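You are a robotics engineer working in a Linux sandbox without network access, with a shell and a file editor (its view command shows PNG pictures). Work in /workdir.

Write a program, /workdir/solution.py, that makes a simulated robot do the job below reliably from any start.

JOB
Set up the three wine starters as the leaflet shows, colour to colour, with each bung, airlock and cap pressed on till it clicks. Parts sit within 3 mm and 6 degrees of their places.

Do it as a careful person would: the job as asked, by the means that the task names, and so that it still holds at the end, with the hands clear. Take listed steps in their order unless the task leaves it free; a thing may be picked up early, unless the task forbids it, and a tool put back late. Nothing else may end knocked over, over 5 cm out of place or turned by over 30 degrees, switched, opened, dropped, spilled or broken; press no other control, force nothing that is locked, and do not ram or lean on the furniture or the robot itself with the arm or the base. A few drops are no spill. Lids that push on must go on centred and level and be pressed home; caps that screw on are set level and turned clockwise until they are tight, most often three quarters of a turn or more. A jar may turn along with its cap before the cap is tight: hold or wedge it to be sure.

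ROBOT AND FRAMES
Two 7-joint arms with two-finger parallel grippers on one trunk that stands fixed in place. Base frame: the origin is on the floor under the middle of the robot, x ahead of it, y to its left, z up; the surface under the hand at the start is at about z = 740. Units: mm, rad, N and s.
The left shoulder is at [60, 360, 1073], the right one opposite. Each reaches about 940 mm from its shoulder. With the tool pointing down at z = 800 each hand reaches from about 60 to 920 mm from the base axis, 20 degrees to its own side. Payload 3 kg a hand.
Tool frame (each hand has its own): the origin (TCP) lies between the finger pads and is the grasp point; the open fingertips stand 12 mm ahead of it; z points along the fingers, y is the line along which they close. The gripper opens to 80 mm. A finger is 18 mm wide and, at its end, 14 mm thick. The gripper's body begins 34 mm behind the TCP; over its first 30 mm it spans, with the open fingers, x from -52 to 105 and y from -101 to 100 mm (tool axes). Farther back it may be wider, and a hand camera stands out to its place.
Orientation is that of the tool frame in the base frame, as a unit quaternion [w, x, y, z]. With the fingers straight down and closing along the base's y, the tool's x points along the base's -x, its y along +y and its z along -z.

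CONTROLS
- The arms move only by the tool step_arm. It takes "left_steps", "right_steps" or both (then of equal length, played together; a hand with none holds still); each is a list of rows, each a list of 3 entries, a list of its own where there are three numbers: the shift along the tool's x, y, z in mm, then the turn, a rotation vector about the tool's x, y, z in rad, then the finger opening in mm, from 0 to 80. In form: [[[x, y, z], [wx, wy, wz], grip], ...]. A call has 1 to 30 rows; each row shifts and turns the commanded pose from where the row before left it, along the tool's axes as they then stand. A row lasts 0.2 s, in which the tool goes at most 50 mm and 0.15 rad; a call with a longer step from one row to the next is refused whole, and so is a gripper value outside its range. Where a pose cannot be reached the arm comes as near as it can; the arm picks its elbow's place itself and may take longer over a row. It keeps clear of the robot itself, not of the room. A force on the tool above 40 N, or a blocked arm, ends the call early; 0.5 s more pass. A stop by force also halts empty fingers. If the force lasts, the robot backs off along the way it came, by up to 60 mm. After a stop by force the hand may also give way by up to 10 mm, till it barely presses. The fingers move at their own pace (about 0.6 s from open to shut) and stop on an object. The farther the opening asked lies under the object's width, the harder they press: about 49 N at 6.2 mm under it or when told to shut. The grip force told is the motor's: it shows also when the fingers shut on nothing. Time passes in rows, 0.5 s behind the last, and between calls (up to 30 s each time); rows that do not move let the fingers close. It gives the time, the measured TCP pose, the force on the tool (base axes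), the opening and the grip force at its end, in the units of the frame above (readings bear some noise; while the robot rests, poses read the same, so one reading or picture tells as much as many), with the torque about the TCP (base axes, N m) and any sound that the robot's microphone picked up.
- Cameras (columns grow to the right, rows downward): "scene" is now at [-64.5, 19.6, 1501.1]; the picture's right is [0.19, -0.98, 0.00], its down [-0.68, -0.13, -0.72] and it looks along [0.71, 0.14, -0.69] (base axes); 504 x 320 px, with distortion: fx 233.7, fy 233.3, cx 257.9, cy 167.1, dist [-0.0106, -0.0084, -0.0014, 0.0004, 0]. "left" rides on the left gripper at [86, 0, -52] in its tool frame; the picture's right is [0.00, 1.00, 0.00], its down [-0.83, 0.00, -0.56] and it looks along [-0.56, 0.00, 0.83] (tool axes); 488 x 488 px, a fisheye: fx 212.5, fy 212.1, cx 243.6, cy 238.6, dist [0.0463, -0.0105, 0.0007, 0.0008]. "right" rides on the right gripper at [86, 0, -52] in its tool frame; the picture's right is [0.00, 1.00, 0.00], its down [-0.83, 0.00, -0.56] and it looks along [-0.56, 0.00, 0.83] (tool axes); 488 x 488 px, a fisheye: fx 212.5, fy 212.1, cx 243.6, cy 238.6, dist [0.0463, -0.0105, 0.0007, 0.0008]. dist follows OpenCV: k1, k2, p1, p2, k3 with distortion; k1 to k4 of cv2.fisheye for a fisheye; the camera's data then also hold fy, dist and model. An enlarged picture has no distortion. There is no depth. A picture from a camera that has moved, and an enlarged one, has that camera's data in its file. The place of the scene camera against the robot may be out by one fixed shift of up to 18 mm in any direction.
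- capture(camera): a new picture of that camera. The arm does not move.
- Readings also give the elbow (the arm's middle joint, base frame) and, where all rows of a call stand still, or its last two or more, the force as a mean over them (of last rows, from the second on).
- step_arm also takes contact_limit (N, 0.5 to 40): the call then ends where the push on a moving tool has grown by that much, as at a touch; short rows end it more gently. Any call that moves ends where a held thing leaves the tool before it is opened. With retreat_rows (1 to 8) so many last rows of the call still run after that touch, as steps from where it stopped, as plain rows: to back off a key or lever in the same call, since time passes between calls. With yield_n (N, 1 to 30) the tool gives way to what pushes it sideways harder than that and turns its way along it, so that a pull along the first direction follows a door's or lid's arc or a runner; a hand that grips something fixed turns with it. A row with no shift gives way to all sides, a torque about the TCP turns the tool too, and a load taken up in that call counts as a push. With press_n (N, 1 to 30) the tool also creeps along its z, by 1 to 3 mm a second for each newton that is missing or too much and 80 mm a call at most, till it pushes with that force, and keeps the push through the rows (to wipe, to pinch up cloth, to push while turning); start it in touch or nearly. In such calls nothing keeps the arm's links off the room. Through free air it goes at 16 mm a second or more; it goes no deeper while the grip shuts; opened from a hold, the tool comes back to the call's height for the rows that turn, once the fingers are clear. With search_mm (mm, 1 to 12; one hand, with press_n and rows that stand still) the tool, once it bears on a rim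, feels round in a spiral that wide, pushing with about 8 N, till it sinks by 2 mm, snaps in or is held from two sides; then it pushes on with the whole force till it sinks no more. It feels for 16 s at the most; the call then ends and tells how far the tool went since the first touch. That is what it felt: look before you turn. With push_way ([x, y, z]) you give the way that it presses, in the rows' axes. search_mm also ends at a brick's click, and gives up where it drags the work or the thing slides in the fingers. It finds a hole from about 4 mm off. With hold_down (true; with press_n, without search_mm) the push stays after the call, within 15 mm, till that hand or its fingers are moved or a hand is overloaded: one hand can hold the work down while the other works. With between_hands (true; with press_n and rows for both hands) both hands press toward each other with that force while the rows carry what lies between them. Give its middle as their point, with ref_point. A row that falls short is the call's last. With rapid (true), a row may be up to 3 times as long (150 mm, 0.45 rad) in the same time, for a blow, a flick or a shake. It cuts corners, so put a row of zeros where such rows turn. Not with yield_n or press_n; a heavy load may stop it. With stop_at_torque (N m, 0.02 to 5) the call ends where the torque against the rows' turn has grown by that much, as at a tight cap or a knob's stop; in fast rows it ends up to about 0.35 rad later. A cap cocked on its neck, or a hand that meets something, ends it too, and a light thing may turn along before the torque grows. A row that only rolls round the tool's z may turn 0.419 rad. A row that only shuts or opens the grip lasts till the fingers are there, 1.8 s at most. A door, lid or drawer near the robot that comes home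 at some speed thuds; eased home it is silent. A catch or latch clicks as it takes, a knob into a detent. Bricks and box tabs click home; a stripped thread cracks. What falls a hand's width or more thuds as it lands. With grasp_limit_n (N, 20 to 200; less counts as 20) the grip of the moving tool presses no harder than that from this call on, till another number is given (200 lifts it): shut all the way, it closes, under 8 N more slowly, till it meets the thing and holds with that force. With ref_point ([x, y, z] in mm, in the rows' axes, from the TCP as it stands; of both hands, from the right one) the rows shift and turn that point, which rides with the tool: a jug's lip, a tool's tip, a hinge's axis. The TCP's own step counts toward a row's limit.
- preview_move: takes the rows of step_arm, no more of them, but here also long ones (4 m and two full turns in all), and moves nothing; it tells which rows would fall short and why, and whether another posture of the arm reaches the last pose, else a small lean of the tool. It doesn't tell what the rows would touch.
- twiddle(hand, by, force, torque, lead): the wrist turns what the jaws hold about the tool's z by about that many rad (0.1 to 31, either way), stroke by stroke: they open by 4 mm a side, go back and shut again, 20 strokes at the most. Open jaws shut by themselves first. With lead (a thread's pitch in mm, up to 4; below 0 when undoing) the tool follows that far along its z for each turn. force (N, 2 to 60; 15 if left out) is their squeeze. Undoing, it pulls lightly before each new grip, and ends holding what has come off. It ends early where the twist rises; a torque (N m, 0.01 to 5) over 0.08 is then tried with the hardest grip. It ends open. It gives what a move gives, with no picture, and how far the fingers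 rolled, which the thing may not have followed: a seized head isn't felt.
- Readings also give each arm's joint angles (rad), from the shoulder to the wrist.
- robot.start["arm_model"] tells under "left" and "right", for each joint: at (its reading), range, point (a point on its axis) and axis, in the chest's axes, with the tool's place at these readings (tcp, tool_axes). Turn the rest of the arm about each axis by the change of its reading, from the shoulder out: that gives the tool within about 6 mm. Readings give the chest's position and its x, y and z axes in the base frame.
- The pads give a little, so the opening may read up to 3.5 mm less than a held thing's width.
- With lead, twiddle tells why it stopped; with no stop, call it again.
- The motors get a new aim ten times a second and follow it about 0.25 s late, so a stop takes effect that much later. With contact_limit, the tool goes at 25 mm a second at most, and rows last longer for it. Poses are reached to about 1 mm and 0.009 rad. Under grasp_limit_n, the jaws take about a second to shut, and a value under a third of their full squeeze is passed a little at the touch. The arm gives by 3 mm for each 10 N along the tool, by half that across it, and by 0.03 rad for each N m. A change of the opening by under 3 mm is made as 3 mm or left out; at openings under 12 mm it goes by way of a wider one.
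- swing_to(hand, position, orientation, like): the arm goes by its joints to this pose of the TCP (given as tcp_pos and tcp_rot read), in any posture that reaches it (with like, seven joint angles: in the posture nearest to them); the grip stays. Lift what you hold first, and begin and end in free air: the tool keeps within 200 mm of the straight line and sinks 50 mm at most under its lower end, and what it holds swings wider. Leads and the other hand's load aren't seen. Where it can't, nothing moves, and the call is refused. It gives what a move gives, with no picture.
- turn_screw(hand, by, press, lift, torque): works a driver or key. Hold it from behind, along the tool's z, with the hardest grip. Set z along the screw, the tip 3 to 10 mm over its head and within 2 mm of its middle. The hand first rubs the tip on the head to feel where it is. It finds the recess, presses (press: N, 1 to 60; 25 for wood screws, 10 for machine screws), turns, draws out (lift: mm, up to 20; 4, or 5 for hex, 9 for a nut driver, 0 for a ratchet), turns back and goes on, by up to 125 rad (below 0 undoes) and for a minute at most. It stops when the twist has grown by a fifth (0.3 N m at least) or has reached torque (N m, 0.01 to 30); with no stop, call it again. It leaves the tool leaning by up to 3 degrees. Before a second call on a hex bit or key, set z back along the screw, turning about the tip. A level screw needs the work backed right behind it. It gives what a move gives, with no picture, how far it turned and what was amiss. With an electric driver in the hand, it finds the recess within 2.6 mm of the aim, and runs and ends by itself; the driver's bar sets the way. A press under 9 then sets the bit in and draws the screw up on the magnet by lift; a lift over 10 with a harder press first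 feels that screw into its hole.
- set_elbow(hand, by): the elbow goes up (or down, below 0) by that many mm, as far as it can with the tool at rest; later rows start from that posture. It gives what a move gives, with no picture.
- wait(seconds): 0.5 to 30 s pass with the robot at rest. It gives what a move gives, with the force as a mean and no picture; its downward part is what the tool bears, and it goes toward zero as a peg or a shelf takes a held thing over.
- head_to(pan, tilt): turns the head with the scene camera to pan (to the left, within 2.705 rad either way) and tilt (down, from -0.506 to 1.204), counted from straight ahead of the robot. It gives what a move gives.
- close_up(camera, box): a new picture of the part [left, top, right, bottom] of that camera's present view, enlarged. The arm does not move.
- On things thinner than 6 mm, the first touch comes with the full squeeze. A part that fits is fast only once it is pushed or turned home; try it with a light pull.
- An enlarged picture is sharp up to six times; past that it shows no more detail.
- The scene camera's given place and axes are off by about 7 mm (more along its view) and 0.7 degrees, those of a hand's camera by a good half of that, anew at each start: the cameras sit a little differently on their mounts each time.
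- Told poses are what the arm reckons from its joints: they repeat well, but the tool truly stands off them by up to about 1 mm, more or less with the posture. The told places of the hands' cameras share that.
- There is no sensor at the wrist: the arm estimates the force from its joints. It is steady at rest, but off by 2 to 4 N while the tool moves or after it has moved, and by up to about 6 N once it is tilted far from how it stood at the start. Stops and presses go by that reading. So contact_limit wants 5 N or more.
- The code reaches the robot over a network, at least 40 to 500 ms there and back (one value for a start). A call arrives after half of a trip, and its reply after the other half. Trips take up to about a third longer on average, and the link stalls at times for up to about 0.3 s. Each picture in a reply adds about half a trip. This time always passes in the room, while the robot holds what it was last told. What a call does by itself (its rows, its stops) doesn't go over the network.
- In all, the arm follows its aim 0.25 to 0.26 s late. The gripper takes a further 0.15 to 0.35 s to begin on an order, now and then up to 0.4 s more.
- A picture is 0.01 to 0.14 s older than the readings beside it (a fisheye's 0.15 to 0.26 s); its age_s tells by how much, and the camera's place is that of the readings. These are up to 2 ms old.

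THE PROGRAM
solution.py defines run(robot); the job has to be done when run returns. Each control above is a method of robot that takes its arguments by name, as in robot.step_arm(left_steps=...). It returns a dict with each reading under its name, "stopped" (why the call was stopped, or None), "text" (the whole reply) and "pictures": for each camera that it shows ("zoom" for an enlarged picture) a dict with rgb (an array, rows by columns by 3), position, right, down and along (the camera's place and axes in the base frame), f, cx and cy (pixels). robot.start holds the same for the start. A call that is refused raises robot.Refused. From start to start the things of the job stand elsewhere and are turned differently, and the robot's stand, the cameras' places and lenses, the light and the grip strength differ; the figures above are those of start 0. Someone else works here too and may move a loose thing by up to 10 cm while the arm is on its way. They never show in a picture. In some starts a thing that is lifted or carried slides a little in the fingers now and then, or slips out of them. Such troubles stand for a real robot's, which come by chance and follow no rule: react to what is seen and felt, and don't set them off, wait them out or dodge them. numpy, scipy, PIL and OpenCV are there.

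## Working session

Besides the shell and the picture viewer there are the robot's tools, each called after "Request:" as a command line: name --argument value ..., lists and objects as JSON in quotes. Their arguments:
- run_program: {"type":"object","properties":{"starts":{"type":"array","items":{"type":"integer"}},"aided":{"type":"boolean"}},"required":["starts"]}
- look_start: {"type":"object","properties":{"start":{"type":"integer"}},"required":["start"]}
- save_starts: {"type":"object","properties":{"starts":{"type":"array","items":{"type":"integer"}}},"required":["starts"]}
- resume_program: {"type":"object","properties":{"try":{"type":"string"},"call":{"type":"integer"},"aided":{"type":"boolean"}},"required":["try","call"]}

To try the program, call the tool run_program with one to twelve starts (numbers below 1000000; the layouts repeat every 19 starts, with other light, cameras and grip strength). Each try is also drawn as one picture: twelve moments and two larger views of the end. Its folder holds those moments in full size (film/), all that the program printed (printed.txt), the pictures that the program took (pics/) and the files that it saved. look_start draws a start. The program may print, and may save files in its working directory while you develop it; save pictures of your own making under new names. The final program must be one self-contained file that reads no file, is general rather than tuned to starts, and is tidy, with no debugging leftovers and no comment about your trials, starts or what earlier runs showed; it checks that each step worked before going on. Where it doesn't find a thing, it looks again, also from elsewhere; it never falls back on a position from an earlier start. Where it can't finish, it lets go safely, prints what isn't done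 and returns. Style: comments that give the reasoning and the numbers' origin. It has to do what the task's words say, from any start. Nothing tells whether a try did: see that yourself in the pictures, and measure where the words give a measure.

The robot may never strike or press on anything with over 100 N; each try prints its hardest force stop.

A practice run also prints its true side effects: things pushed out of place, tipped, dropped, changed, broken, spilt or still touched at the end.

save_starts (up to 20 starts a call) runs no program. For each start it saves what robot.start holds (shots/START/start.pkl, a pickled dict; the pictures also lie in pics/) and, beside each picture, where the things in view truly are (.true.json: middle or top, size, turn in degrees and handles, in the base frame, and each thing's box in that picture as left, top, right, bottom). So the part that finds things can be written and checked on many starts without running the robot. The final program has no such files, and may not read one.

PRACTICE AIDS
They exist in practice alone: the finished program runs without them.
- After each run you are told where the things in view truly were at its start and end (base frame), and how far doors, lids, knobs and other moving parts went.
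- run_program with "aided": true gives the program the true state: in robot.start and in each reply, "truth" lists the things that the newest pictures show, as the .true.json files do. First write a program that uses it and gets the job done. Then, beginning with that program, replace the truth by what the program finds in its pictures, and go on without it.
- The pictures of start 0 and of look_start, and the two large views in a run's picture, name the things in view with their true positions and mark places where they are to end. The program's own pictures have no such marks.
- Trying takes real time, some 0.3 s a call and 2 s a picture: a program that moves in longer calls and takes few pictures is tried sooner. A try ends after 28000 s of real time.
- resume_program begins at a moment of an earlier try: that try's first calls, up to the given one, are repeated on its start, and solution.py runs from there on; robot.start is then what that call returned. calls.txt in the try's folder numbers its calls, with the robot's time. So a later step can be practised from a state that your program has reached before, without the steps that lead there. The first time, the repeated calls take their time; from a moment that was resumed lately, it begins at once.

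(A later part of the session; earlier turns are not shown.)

Request:
run_program --starts '[38,39,40,41,43,46,54,55,44,48,50,47]' --aided true

```text
start 38: the program ran to its end; ended at 818 s after 439 calls; force stops 0; side effects: none; picture: runs/031_start38/film.png
truly, at the start (base frame, mm): bottle warming block middle [619.0, 134.0, 770.0], turned -93.0 degrees; damson starter bottle middle [839.0, 176.0, 800.0], turned -88.0 degrees; elderflower starter bottle middle [625.0, 453.0, 800.0], turned -47.0 degrees; bilberry starter bottle middle [736.0, 85.0, 800.0], turned 55.0 degrees; dial thermometer middle [803.0, -147.0, 764.0], turned -101.0 degrees; red bung middle [598.0, -184.0, 779.0], turned -63.0 degrees; red airlock middle [625.0, -112.0, 799.0], turned -63.0 degrees; red airlock cap middle [717.0, 250.0, 748.0], turned -77.0 degrees; yellow bung middle [551.0, -91.0, 779.0], turned -63.0 degrees; yellow airlock middle [648.0, -159.0, 799.0], turned -63.0 degrees; yellow airlock cap middle [810.0, 487.0, 748.0], turned 164.0 degrees; blue bung middle [575.0, -138.0, 779.0], turned -63.0 degrees; blue airlock middle [601.0, -66.0, 799.0], turned -63.0 degrees; blue airlock cap middle [786.0, 331.0, 748.0], turned -72.0 degrees; draining block middle [612.0, -148.0, 760.0], turned -63.0 degrees
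truly, at the end (base frame, mm): bottle warming block middle [619.0, 134.0, 770.0], turned -93.0 degrees; damson starter bottle middle [623.0, 238.0, 824.0], turned 124.0 degrees; elderflower starter bottle middle [620.0, 153.0, 824.0], turned -47.0 degrees; bilberry starter bottle middle [617.0, 67.0, 824.0], turned 55.0 degrees; dial thermometer middle [599.0, 8.0, 790.0], turned -46.0 degrees; red bung middle [623.0, 238.0, 884.0], turned -142.0 degrees; red airlock middle [623.0, 238.0, 916.0], turned -113.0 degrees; red airlock cap middle [623.0, 238.0, 952.0], turned -76.0 degrees; yellow bung middle [620.0, 153.0, 884.0], turned -15.0 degrees; yellow airlock middle [620.0, 153.0, 916.0], turned -13.0 degrees; yellow airlock cap middle [620.0, 153.0, 952.0], turned 164.0 degrees; blue bung middle [617.0, 67.0, 884.0], turned -64.0 degrees; blue airlock middle [617.0, 67.0, 916.0], turned -153.0 degrees; blue airlock cap middle [617.0, 67.0, 952.0], turned -72.0 degrees
The three starters and the thermometer are set up.

start 39: the program ran to its end; ended at 1121 s after 548 calls; force stops 0; side effects: none; picture: runs/031_start39/film.png
truly, at the start (base frame, mm): bottle warming block middle [506.0, 65.0, 770.0], turned 7.0 degrees; damson starter bottle middle [774.0, 186.0, 800.0], turned -7.0 degrees; elderflower starter bottle middle [565.0, 384.0, 800.0], turned 59.0 degrees; bilberry starter bottle middle [645.0, 210.0, 800.0], turned 110.0 degrees; dial thermometer middle [449.0, -49.0, 764.0], turned -89.0 degrees; red bung middle [547.0, -352.0, 779.0], turned -96.0 degrees; red airlock middle [608.0, -306.0, 799.0], turned -96.0 degrees; red airlock cap middle [551.0, 234.0, 748.0], turned 96.0 degrees; yellow bung middle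 [558.0, -249.0, 779.0], turned -96.0 degrees; yellow airlock middle [603.0, -358.0, 799.0], turned -96.0 degrees; yellow airlock cap middle [697.0, -59.0, 748.0], turned -71.0 degrees; blue bung middle [553.0, -301.0, 779.0], turned -96.0 degrees; blue airlock middle [614.0, -255.0, 799.0], turned -96.0 degrees; blue airlock cap middle [697.0, 379.0, 748.0], turned -59.0 degrees; draining block middle [578.0, -329.0, 760.0], turned -96.0 degrees
truly, at the end (base frame, mm): bottle warming block middle [506.0, 65.0, 770.0], turned 7.0 degrees; damson starter bottle middle [402.0, 53.0, 824.0], turned -7.0 degrees; elderflower starter bottle middle [487.0, 62.0, 824.0], turned 59.0 degrees; bilberry starter bottle middle [571.0, 72.0, 824.0], turned 108.0 degrees; dial thermometer middle [633.0, 66.0, 790.0], turned 77.0 degrees; red bung middle [402.0, 53.0, 884.0], turned 75.0 degrees; red airlock middle [402.0, 53.0, 916.0], turned 64.0 degrees; red airlock cap middle [402.0, 53.0, 952.0], turned -55.0 degrees; yellow bung middle [487.0, 62.0, 884.0], turned 144.0 degrees; yellow airlock middle [487.0, 62.0, 916.0], turned 14.0 degrees; yellow airlock cap middle [487.0, 62.0, 952.0], turned -72.0 degrees; blue bung middle [571.0, 72.0, 884.0], turned -56.0 degrees; blue airlock middle [571.0, 72.0, 916.0], turned 173.0 degrees; blue airlock cap middle [571.0, 72.0, 952.0], turned -61.0 degrees; draining block middle [578.0, -329.0, 760.0], turned -96.0 degrees
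The three starters and the thermometer are set up.

start 40: the program ran to its end; ended at 949 s after 480 calls; force stops 0; side effects: none; picture: runs/031_start40/film.png
truly, at the start (base frame, mm): bottle warming block middle [425.0, 94.0, 770.0], turned 96.0 degrees; damson starter bottle middle [638.0, 320.0, 800.0], turned 70.0 degrees; elderflower starter bottle middle [429.0, 497.0, 800.0], turned -65.0 degrees; bilberry starter bottle middle [352.0, 357.0, 800.0], turned 128.0 degrees; dial thermometer middle [370.0, -146.0, 758.0], turned -51.0 degrees; red bung middle [620.0, -173.0, 779.0], turned -85.0 degrees; red airlock middle [671.0, -116.0, 799.0], turned -85.0 degrees; red airlock cap middle [587.0, 86.0, 748.0], turned 143.0 degrees; yellow bung middle [610.0, -69.0, 779.0], turned -85.0 degrees; yellow airlock middle [675.0, -168.0, 799.0], turned -85.0 degrees; yellow airlock cap middle [805.0, 363.0, 748.0], turned -20.0 degrees; blue bung middle [615.0, -121.0, 779.0], turned -85.0 degrees; blue airlock middle [666.0, -64.0, 799.0], turned -85.0 degrees; blue airlock cap middle [551.0, 174.0, 748.0], turned 96.0 degrees; draining block middle [645.0, -144.0, 760.0], turned -85.0 degrees; leaflet middle [885.0, 70.0, 873.0], turned -96.0 degrees
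truly, at the end (base frame, mm): bottle warming block middle [425.0, 94.0, 770.0], turned 96.0 degrees; damson starter bottle middle [437.0, -10.0, 824.0], turned 70.0 degrees; elderflower starter bottle middle [428.0, 76.0, 824.0], turned -84.0 degrees; bilberry starter bottle middle [419.0, 160.0, 824.0], turned 119.0 degrees; dial thermometer middle [426.0, 222.0, 790.0], turned 101.0 degrees; red bung middle [437.0, -10.0, 884.0], turned -105.0 degrees; red airlock middle [437.0, -10.0, 916.0], turned -84.0 degrees; red airlock cap middle [437.0, -10.0, 952.0], turned -176.0 degrees; yellow bung middle [428.0, 76.0, 884.0], turned 135.0 degrees; yellow airlock middle [428.0, 76.0, 916.0], turned 36.0 degrees; yellow airlock cap middle [428.0, 76.0, 952.0], turned 40.0 degrees; blue bung middle [419.0, 160.0, 884.0], turned 106.0 degrees; blue airlock middle [419.0, 160.0, 916.0], turned -34.0 degrees; blue airlock cap middle [419.0, 160.0, 952.0], turned -109.0 degrees
The three starters and the thermometer are set up.

start 41: the program ran to its end; ended at 943 s after 504 calls; force stops 0; side effects: none; picture: runs/031_start41/film.png
truly, at the start (base frame, mm): bottle warming block middle [469.0, 92.0, 770.0], turned 133.0 degrees; damson starter bottle middle [707.0, 68.0, 800.0], turned 84.0 degrees; elderflower starter bottle middle [554.0, 588.0, 800.0], turned 0.0 degrees; bilberry starter bottle middle [448.0, 369.0, 800.0], turned -150.0 degrees; dial thermometer middle [759.0, -57.0, 758.0], turned 160.0 degrees; red bung middle [450.0, -224.0, 779.0], turned -56.0 degrees; red airlock middle [468.0, -150.0, 799.0], turned -56.0 degrees; red airlock cap middle [535.0, 476.0, 748.0], turned -67.0 degrees; yellow bung middle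 [392.0, -138.0, 779.0], turned -56.0 degrees; yellow airlock middle [497.0, -193.0, 799.0], turned -56.0 degrees; yellow airlock cap middle [663.0, 277.0, 748.0], turned 129.0 degrees; blue bung middle [421.0, -181.0, 779.0], turned -56.0 degrees; blue airlock middle [439.0, -107.0, 799.0], turned -56.0 degrees; blue airlock cap middle [738.0, 339.0, 748.0], turned -76.0 degrees; draining block middle [459.0, -187.0, 760.0], turned -56.0 degrees
truly, at the end (base frame, mm): bottle warming block middle [469.0, 92.0, 770.0], turned 133.0 degrees; damson starter bottle middle [541.0, 15.0, 824.0], turned 82.0 degrees; elderflower starter bottle middle [482.0, 77.0, 824.0], turned 0.0 degrees; bilberry starter bottle middle [346.0, 384.0, 768.0], turned -97.0 degrees; dial thermometer middle [394.0, 195.0, 790.0], turned -18.0 degrees; red bung middle [541.0, 15.0, 884.0], turned -105.0 degrees; red airlock middle [541.0, 15.0, 916.0], turned 40.0 degrees; red airlock cap middle [541.0, 15.0, 952.0], turned -151.0 degrees; yellow bung middle [482.0, 77.0, 884.0], turned -15.0 degrees; yellow airlock middle [482.0, 77.0, 916.0], turned -98.0 degrees; yellow airlock cap middle [482.0, 77.0, 952.0], turned 130.0 degrees; blue bung middle [421.0, -181.0, 779.0], turned -56.0 degrees; blue airlock middle [439.0, -107.0, 799.0], turned -56.0 degrees; blue airlock cap middle [738.0, 339.0, 748.0], turned -76.0 degrees
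FAILED no grip reaches the blue bottle
The three starters and the thermometer are set up.

start 43: the program ran to its end; ended at 1387 s after 616 calls; force stops 1, the hardest at 40 N; side effects: none; picture: runs/031_start43/film.png
truly, at the start (base frame, mm): bottle warming block middle [484.0, 150.0, 770.0], turned 85.0 degrees; damson starter bottle middle [629.0, 117.0, 800.0], turned 97.0 degrees; elderflower starter bottle middle [727.0, 423.0, 800.0], turned 124.0 degrees; bilberry starter bottle middle [553.0, 368.0, 800.0], turned 11.0 degrees; dial thermometer middle [537.0, -252.0, 764.0], turned -89.0 degrees; red bung middle [439.0, -243.0, 779.0], turned -97.0 degrees; red airlock middle [501.0, -198.0, 799.0], turned -97.0 degrees; red airlock cap middle [650.0, 431.0, 748.0], turned 172.0 degrees; yellow bung middle [451.0, -140.0, 779.0], turned -97.0 degrees; yellow airlock middle [494.0, -250.0, 799.0], turned -97.0 degrees; yellow airlock cap middle [573.0, 470.0, 748.0], turned -36.0 degrees; blue bung middle [445.0, -191.0, 779.0], turned -97.0 degrees; blue airlock middle [507.0, -146.0, 799.0], turned -97.0 degrees; blue airlock cap middle [672.0, 288.0, 748.0], turned -105.0 degrees; draining block middle [470.0, -220.0, 760.0], turned -97.0 degrees; leaflet middle [874.0, 72.0, 873.0], turned -89.0 degrees
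truly, at the end (base frame, mm): bottle warming block middle [484.0, 150.0, 770.0], turned 85.0 degrees; damson starter bottle middle [652.0, 103.0, 800.0], turned -136.0 degrees; elderflower starter bottle middle [571.0, 423.0, 768.0], turned 81.0 degrees; bilberry starter bottle middle [489.0, 216.0, 824.0], turned 12.0 degrees; dial thermometer middle [510.0, 274.0, 790.0], turned 25.0 degrees; red bung middle [439.0, -244.0, 779.0], turned -97.0 degrees; red airlock middle [501.0, -198.0, 799.0], turned -97.0 degrees; red airlock cap middle [698.0, 410.0, 748.0], turned 72.0 degrees; yellow bung middle [451.0, -140.0, 779.0], turned -97.0 degrees; yellow airlock middle [495.0, -250.0, 799.0], turned -97.0 degrees; yellow airlock cap middle [573.0, 470.0, 748.0], turned -36.0 degrees; blue bung middle [489.0, 216.0, 884.0], turned -87.0 degrees; blue airlock middle [489.0, 216.0, 916.0], turned 64.0 degrees; blue airlock cap middle [714.0, 320.0, 748.0], turned 69.0 degrees; draining block middle [470.0, -221.0, 760.0], turned -97.0 degrees
FAILED the left hand did not get there: stopped in row 7 (left hand): the force on the tool passed its limit at 40 N (the readings are from after the stop); the commanded pose is now the measured one
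FAILED no grip reaches the yellow bottle
FAILED no grip reaches the blue cap
The three starters and the thermometer are set up.

start 46: the program ran to its end; ended at 1221 s after 537 calls; force stops 0; side effects: none; picture: runs/031_start46/film.png
truly, at the start (base frame, mm): bottle warming block middle [619.0, 228.0, 770.0], turned 157.0 degrees; damson starter bottle middle [531.0, 430.0, 800.0], turned -3.0 degrees; elderflower starter bottle middle [706.0, 582.0, 800.0], turned -73.0 degrees; bilberry starter bottle middle [463.0, 510.0, 800.0], turned 177.0 degrees; dial thermometer middle [685.0, -108.0, 751.0], turned 164.0 degrees; red bung middle [572.0, -60.0, 779.0], turned -87.0 degrees; red airlock middle [625.0, -5.0, 799.0], turned -87.0 degrees; red airlock cap middle [377.0, 233.0, 748.0], turned 122.0 degrees; yellow bung middle [567.0, 44.0, 779.0], turned -87.0 degrees; yellow airlock middle [628.0, -57.0, 799.0], turned -87.0 degrees; yellow airlock cap middle [782.0, 402.0, 748.0], turned -163.0 degrees; blue bung middle [569.0, -8.0, 779.0], turned -87.0 degrees; blue airlock middle [623.0, 47.0, 799.0], turned -87.0 degrees; blue airlock cap middle [659.0, 405.0, 748.0], turned -83.0 degrees; draining block middle [599.0, -33.0, 760.0], turned -87.0 degrees
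truly, at the end (base frame, mm): bottle warming block middle [619.0, 228.0, 770.0], turned 157.0 degrees; damson starter bottle middle [715.0, 188.0, 824.0], turned -2.0 degrees; elderflower starter bottle middle [637.0, 220.0, 824.0], turned -75.0 degrees; bilberry starter bottle middle [558.0, 253.0, 824.0], turned 157.0 degrees; dial thermometer middle [508.0, 291.0, 790.0], turned -10.0 degrees; red bung middle [715.0, 188.0, 884.0], turned 76.0 degrees; red airlock middle [715.0, 188.0, 916.0], turned -129.0 degrees; red airlock cap middle [715.0, 188.0, 952.0], turned 4.0 degrees; yellow bung middle [637.0, 220.0, 884.0], turned -9.0 degrees; yellow airlock middle [637.0, 220.0, 916.0], turned -167.0 degrees; yellow airlock cap middle [637.0, 220.0, 952.0], turned 105.0 degrees; blue bung middle [558.0, 253.0, 884.0], turned -36.0 degrees; blue airlock middle [558.0, 253.0, 916.0], turned 64.0 degrees; blue airlock cap middle [558.0, 253.0, 952.0], turned 69.0 degrees
The three starters and the thermometer are set up.

start 54: the program ran to its end; ended at 713 s after 388 calls; force stops 0; side effects: none; picture: runs/031_start54/film.png
truly, at the start (base frame, mm): bottle warming block middle [588.0, 17.0, 770.0], turned -3.0 degrees; damson starter bottle middle [825.0, 98.0, 800.0], turned 8.0 degrees; elderflower starter bottle middle [779.0, 269.0, 800.0], turned -104.0 degrees; bilberry starter bottle middle [627.0, 326.0, 800.0], turned -22.0 degrees; dial thermometer middle [636.0, -550.0, 758.0], turned 46.0 degrees; red bung middle [552.0, -327.0, 779.0], turned -61.0 degrees; red airlock middle [577.0, -254.0, 799.0], turned -61.0 degrees; red airlock cap middle [610.0, 238.0, 748.0], turned 167.0 degrees; yellow bung middle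 [503.0, -236.0, 779.0], turned -61.0 degrees; yellow airlock middle [602.0, -300.0, 799.0], turned -61.0 degrees; yellow airlock cap middle [729.0, -141.0, 748.0], turned -15.0 degrees; blue bung middle [527.0, -281.0, 779.0], turned -61.0 degrees; blue airlock middle [552.0, -209.0, 799.0], turned -61.0 degrees; blue airlock cap middle [659.0, -130.0, 748.0], turned 31.0 degrees; draining block middle [565.0, -291.0, 760.0], turned -61.0 degrees; leaflet middle [950.0, -200.0, 873.0], turned -95.0 degrees
truly, at the end (base frame, mm): bottle warming block middle [588.0, 17.0, 770.0], turned -3.0 degrees; damson starter bottle middle [484.0, 23.0, 824.0], turned -121.0 degrees; elderflower starter bottle middle [568.0, 18.0, 824.0], turned -103.0 degrees; bilberry starter bottle middle [652.0, 14.0, 824.0], turned -21.0 degrees; dial thermometer middle [714.0, -4.0, 790.0], turned -90.0 degrees; red bung middle [484.0, 23.0, 884.0], turned 72.0 degrees; red airlock middle [484.0, 23.0, 916.0], turned 60.0 degrees; red airlock cap middle [484.0, 23.0, 952.0], turned -13.0 degrees; yellow bung middle [568.0, 18.0, 884.0], turned -17.0 degrees; yellow airlock middle [568.0, 18.0, 916.0], turned 49.0 degrees; yellow airlock cap middle [568.0, 18.0, 952.0], turned -15.0 degrees; blue bung middle [652.0, 14.0, 884.0], turned -48.0 degrees; blue airlock middle [652.0, 14.0, 916.0], turned -112.0 degrees; blue airlock cap middle [652.0, 14.0, 952.0], turned -59.0 degrees; draining block middle [564.0, -291.0, 760.0], turned -61.0 degrees
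The three starters and the thermometer are set up.

start 55: the program ran to its end; ended at 922 s after 412 calls; force stops 0; side effects: none; picture: runs/031_start55/film.png
truly, at the start (base frame, mm): bottle warming block middle [425.0, 67.0, 770.0], turned -172.0 degrees; damson starter bottle middle [451.0, 231.0, 800.0], turned 111.0 degrees; elderflower starter bottle middle [722.0, 423.0, 800.0], turned -162.0 degrees; bilberry starter bottle middle [711.0, 167.0, 800.0], turned -91.0 degrees; dial thermometer middle [602.0, 13.0, 758.0], turned 64.0 degrees; red bung middle [581.0, -288.0, 779.0], turned -83.0 degrees; red airlock middle [630.0, -230.0, 799.0], turned -83.0 degrees; red airlock cap middle [607.0, 412.0, 748.0], turned 15.0 degrees; yellow bung middle [569.0, -185.0, 779.0], turned -83.0 degrees; yellow airlock middle [637.0, -281.0, 799.0], turned -83.0 degrees; yellow airlock cap middle [713.0, 66.0, 748.0], turned 177.0 degrees; blue bung middle [575.0, -236.0, 779.0], turned -83.0 degrees; blue airlock middle [624.0, -178.0, 799.0], turned -83.0 degrees; blue airlock cap middle [390.0, 453.0, 748.0], turned 102.0 degrees; draining block middle [606.0, -259.0, 760.0], turned -83.0 degrees; leaflet middle [918.0, 26.0, 873.0], turned -93.0 degrees
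truly, at the end (base frame, mm): bottle warming block middle [425.0, 67.0, 770.0], turned -172.0 degrees; damson starter bottle middle [528.0, 81.0, 824.0], turned -20.0 degrees; elderflower starter bottle middle [444.0, 70.0, 824.0], turned -164.0 degrees; bilberry starter bottle middle [359.0, 58.0, 824.0], turned -161.0 degrees; dial thermometer middle [298.0, 65.0, 790.0], turned -48.0 degrees; red bung middle [528.0, 81.0, 884.0], turned 74.0 degrees; red airlock middle [528.0, 81.0, 916.0], turned -164.0 degrees; red airlock cap middle [528.0, 81.0, 952.0], turned 33.0 degrees; yellow bung middle [444.0, 70.0, 884.0], turned 163.0 degrees; yellow airlock middle [444.0, 70.0, 916.0], turned -82.0 degrees; yellow airlock cap middle [444.0, 70.0, 952.0], turned -173.0 degrees; blue bung middle [359.0, 58.0, 884.0], turned 4.0 degrees; blue airlock middle [359.0, 58.0, 916.0], turned 178.0 degrees; blue airlock cap middle [359.0, 58.0, 952.0], turned 65.0 degrees; draining block middle [606.0, -259.0, 760.0], turned -83.0 degrees
The three starters and the thermometer are set up.

start 44: the program ran to its end; ended at 627 s after 295 calls; force stops 0; side effects: none; picture: runs/031_start44/film.png
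truly, at the start (base frame, mm): bottle warming block middle [595.0, 72.0, 770.0], turned -8.0 degrees; damson starter bottle middle [482.0, 475.0, 800.0], turned 178.0 degrees; elderflower starter bottle middle [463.0, 332.0, 800.0], turned -7.0 degrees; bilberry starter bottle middle [786.0, 304.0, 800.0], turned 157.0 degrees; dial thermometer middle [785.0, -247.0, 758.0], turned 65.0 degrees; red bung middle [656.0, -173.0, 779.0], turned -70.0 degrees; red airlock middle [691.0, -105.0, 799.0], turned -70.0 degrees; red airlock cap middle [455.0, 222.0, 748.0], turned -11.0 degrees; yellow bung middle [621.0, -75.0, 779.0], turned -70.0 degrees; yellow airlock middle [708.0, -154.0, 799.0], turned -70.0 degrees; yellow airlock cap middle [601.0, 507.0, 748.0], turned 175.0 degrees; blue bung middle [638.0, -124.0, 779.0], turned -70.0 degrees; blue airlock middle [674.0, -56.0, 799.0], turned -70.0 degrees; blue airlock cap middle [565.0, 221.0, 748.0], turned 179.0 degrees; draining block middle [673.0, -139.0, 760.0], turned -70.0 degrees
truly, at the end (base frame, mm): bottle warming block middle [595.0, 72.0, 770.0], turned -8.0 degrees; damson starter bottle middle [491.0, 85.0, 824.0], turned 18.0 degrees; elderflower starter bottle middle [377.0, 320.0, 767.0], turned -83.0 degrees; bilberry starter bottle middle [660.0, 63.0, 824.0], turned 158.0 degrees; dial thermometer middle [719.0, 40.0, 790.0], turned 5.0 degrees; red bung middle [491.0, 85.0, 884.0], turned 75.0 degrees; red airlock middle [491.0, 85.0, 916.0], turned -128.0 degrees; red airlock cap middle [491.0, 85.0, 952.0], turned -160.0 degrees; yellow bung middle [621.0, -74.0, 779.0], turned -70.0 degrees; yellow airlock middle [708.0, -154.0, 799.0], turned -70.0 degrees; yellow airlock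 cap middle [898.0, 454.0, 748.0], turned 94.0 degrees; blue bung middle [638.0, -124.0, 779.0], turned -70.0 degrees; blue airlock middle [673.0, -56.0, 799.0], turned -70.0 degrees; blue airlock cap middle [565.0, 221.0, 748.0], turned 179.0 degrees
FAILED no grip reaches the yellow bottle
FAILED no grip reaches the blue bung
The three starters and the thermometer are set up.

start 48: the program ran to its end; ended at 723 s after 365 calls; force stops 0; side effects: none; picture: runs/031_start48/film.png
truly, at the start (base frame, mm): bottle warming block middle [557.0, -6.0, 770.0], turned -97.0 degrees; damson starter bottle middle [585.0, 330.0, 800.0], turned 58.0 degrees; elderflower starter bottle middle [311.0, 296.0, 800.0], turned 97.0 degrees; bilberry starter bottle middle [414.0, 59.0, 800.0], turned -87.0 degrees; dial thermometer middle [679.0, -156.0, 758.0], turned 107.0 degrees; red bung middle [582.0, -335.0, 779.0], turned -121.0 degrees; red airlock middle [656.0, -319.0, 799.0], turned -121.0 degrees; red airlock cap middle [599.0, 238.0, 748.0], turned 72.0 degrees; yellow bung middle [635.0, -246.0, 779.0], turned -121.0 degrees; yellow airlock middle [630.0, -364.0, 799.0], turned -121.0 degrees; yellow airlock cap middle [694.0, 146.0, 748.0], turned 101.0 degrees; blue bung middle [608.0, -290.0, 779.0], turned -121.0 degrees; blue airlock middle [683.0, -275.0, 799.0], turned -121.0 degrees; blue airlock cap middle [711.0, 210.0, 748.0], turned -125.0 degrees; draining block middle [619.0, -327.0, 760.0], turned -121.0 degrees; leaflet middle [906.0, -39.0, 873.0], turned -83.0 degrees
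truly, at the end (base frame, mm): bottle warming block middle [557.0, -6.0, 770.0], turned -97.0 degrees; damson starter bottle middle [570.0, 96.0, 824.0], turned 57.0 degrees; elderflower starter bottle middle [210.0, 301.0, 768.0], turned 88.0 degrees; bilberry starter bottle middle [549.0, -73.0, 824.0], turned -87.0 degrees; dial thermometer middle [527.0, -131.0, 790.0], turned -35.0 degrees; red bung middle [570.0, 96.0, 884.0], turned -103.0 degrees; red airlock middle [570.0, 96.0, 916.0], turned 60.0 degrees; red airlock cap middle [570.0, 96.0, 952.0], turned 62.0 degrees; yellow bung middle [635.0, -246.0, 779.0], turned -121.0 degrees; yellow airlock middle [630.0, -364.0, 799.0], turned -121.0 degrees; yellow airlock cap middle [694.0, 146.0, 748.0], turned 101.0 degrees; blue bung middle [549.0, -73.0, 884.0], turned 120.0 degrees; blue airlock middle [549.0, -73.0, 916.0], turned 60.0 degrees; blue airlock cap middle [549.0, -73.0, 952.0], turned -115.0 degrees; draining block middle [619.0, -328.0, 760.0], turned -121.0 degrees
FAILED the yellow bottle was not found again
The three starters and the thermometer are set up.

start 50: the program ran to its end; ended at 1247 s after 582 calls; force stops 0; side effects: none; picture: runs/031_start50/film.png
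truly, at the start (base frame, mm): bottle warming block middle [494.0, 11.0, 770.0], turned 9.0 degrees; damson starter bottle middle [453.0, 227.0, 800.0], turned 137.0 degrees; elderflower starter bottle middle [565.0, 402.0, 800.0], turned -83.0 degrees; bilberry starter bottle middle [802.0, 345.0, 800.0], turned 135.0 degrees; dial thermometer middle [350.0, -106.0, 751.0], turned -167.0 degrees; red bung middle [593.0, -211.0, 779.0], turned -104.0 degrees; red airlock middle [660.0, -174.0, 799.0], turned -104.0 degrees; red airlock cap middle [709.0, 372.0, 748.0], turned -137.0 degrees; yellow bung middle [619.0, -110.0, 779.0], turned -104.0 degrees; yellow airlock middle [647.0, -225.0, 799.0], turned -104.0 degrees; yellow airlock cap middle [780.0, 100.0, 748.0], turned 114.0 degrees; blue bung middle [606.0, -161.0, 779.0], turned -104.0 degrees; blue airlock middle [673.0, -124.0, 799.0], turned -104.0 degrees; blue airlock cap middle [665.0, 144.0, 748.0], turned 155.0 degrees; draining block middle [626.0, -193.0, 760.0], turned -104.0 degrees
truly, at the end (base frame, mm): bottle warming block middle [494.0, 11.0, 770.0], turned 9.0 degrees; damson starter bottle middle [391.0, -6.0, 824.0], turned -125.0 degrees; elderflower starter bottle middle [475.0, 9.0, 824.0], turned -117.0 degrees; bilberry starter bottle middle [559.0, 23.0, 824.0], turned 134.0 degrees; dial thermometer middle [622.0, 17.0, 790.0], turned -89.0 degrees; red bung middle [391.0, -6.0, 884.0], turned 82.0 degrees; red airlock middle [391.0, -6.0, 916.0], turned 166.0 degrees; red airlock cap middle [391.0, -6.0, 952.0], turned -137.0 degrees; yellow bung middle [475.0, 9.0, 884.0], turned 136.0 degrees; yellow airlock middle [475.0, 9.0, 916.0], turned 17.0 degrees; yellow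 airlock cap middle [475.0, 9.0, 952.0], turned 113.0 degrees; blue bung middle [559.0, 23.0, 884.0], turned 85.0 degrees; blue airlock middle [559.0, 23.0, 916.0], turned -104.0 degrees; blue airlock cap middle [559.0, 23.0, 952.0], turned 39.0 degrees
The three starters and the thermometer are set up.

start 47: the program ran to its end; ended at 614 s after 349 calls; force stops 0; side effects: none; picture: runs/031_start47/film.png
truly, at the start (base frame, mm): bottle warming block middle [569.0, 35.0, 770.0], turned -149.0 degrees; damson starter bottle middle [714.0, 374.0, 800.0], turned 99.0 degrees; elderflower starter bottle middle [405.0, 330.0, 800.0], turned -104.0 degrees; bilberry starter bottle middle [710.0, 245.0, 800.0], turned -81.0 degrees; dial thermometer middle [544.0, -150.0, 758.0], turned 30.0 degrees; red bung middle [623.0, -358.0, 779.0], turned -81.0 degrees; red airlock middle [670.0, -298.0, 799.0], turned -81.0 degrees; red airlock cap middle [574.0, 300.0, 748.0], turned -99.0 degrees; yellow bung middle [607.0, -255.0, 779.0], turned -81.0 degrees; yellow airlock middle [678.0, -349.0, 799.0], turned -81.0 degrees; yellow airlock cap middle [431.0, 220.0, 748.0], turned -137.0 degrees; blue bung middle [615.0, -306.0, 779.0], turned -81.0 degrees; blue airlock middle [662.0, -246.0, 799.0], turned -81.0 degrees; blue airlock cap middle [543.0, 543.0, 748.0], turned -61.0 degrees; draining block middle [647.0, -328.0, 760.0], turned -81.0 degrees; leaflet middle [896.0, -25.0, 873.0], turned -83.0 degrees
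truly, at the end (base frame, mm): bottle warming block middle [569.0, 35.0, 770.0], turned -149.0 degrees; damson starter bottle middle [658.0, 90.0, 824.0], turned 99.0 degrees; elderflower starter bottle middle [585.0, 44.0, 824.0], turned -135.0 degrees; bilberry starter bottle middle [512.0, 1.0, 824.0], turned -81.0 degrees; dial thermometer middle [453.0, -18.0, 790.0], turned -133.0 degrees; red bung middle [658.0, 90.0, 884.0], turned -138.0 degrees; red airlock middle [658.0, 90.0, 916.0], turned -81.0 degrees; red airlock cap middle [658.0, 90.0, 952.0], turned -99.0 degrees; yellow bung middle [585.0, 44.0, 884.0], turned 167.0 degrees; yellow airlock middle [585.0, 44.0, 916.0], turned 41.0 degrees; yellow airlock cap middle [585.0, 44.0, 952.0], turned -137.0 degrees; blue bung middle [512.0, 1.0, 884.0], turned -61.0 degrees; blue airlock middle [512.0, 1.0, 916.0], turned 40.0 degrees; blue airlock cap middle [512.0, 1.0, 952.0], turned -61.0 degrees; draining block middle [647.0, -328.0, 760.0], turned -81.0 degrees
The three starters and the thermometer are set up.
```

```bash
cd /workdir; wc -l src/*.py; ls runs | tail -15; cat dev/tr.sh dev/L.sh
```

```text
  344 src/a_things.py
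  607 src/b_vision.py
  284 src/c_plan.py
  182 src/d_arm.py
  408 src/e_job.py
 1825 total
028_start0
029_start52
030_start47
031_start38
031_start39
031_start40
031_start41
031_start43
031_start44
031_start46
031_start47
031_start48
031_start50
031_start54
031_start55
#!/bin/bash
# troubles of runs
for d in "$@"; do echo "== $d"; grep -E "TROUBLE|DROPPED|Traceback|aside failed" runs/$d/log.txt | grep -vE " (put_home|put_down) TROUBLE.*(slipped|does not show in|dropped)" | sed -E "s/\{'name.*'centre': (\[[^]]*\]).*'tilt': ([0-9]+).*/\1 t\2/; s/^ *([0-9]+) +[0-9.]+ /\1 /; s/TROUBLE //; s/the fingers met something on their way to/MET/; s/is not where it was/NOTTHERE/; s/\.0//g" | cut -c1-110 | awk '{k=$0; sub(/^[0-9]+ /,"",k); if(k==last){n++}else{if(n)printf " x%d",n+1; if(NR>1)printf " | "; printf "%s",$0; n=0}; last=k} END{if(n)printf " x%d",n+1; print ""}'; done
#!/bin/bash
# L.sh run from to [width]
awk -v a=$2 -v b=$3 '$1>=a && $1<=b' runs/$1/log.txt | grep -vE "fit_block|is_there|    fit |PRINT" | sed -E "s/^ *([0-9]+) +[0-9.]+ +/\1 /; s/the force on the tool changed by as much as /touch/; s/heard=None //; s/step_arm //; s/_tcp_//g; s/_joint angles/q/g; s/'//g" | cut -c1-${4:-200}
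```

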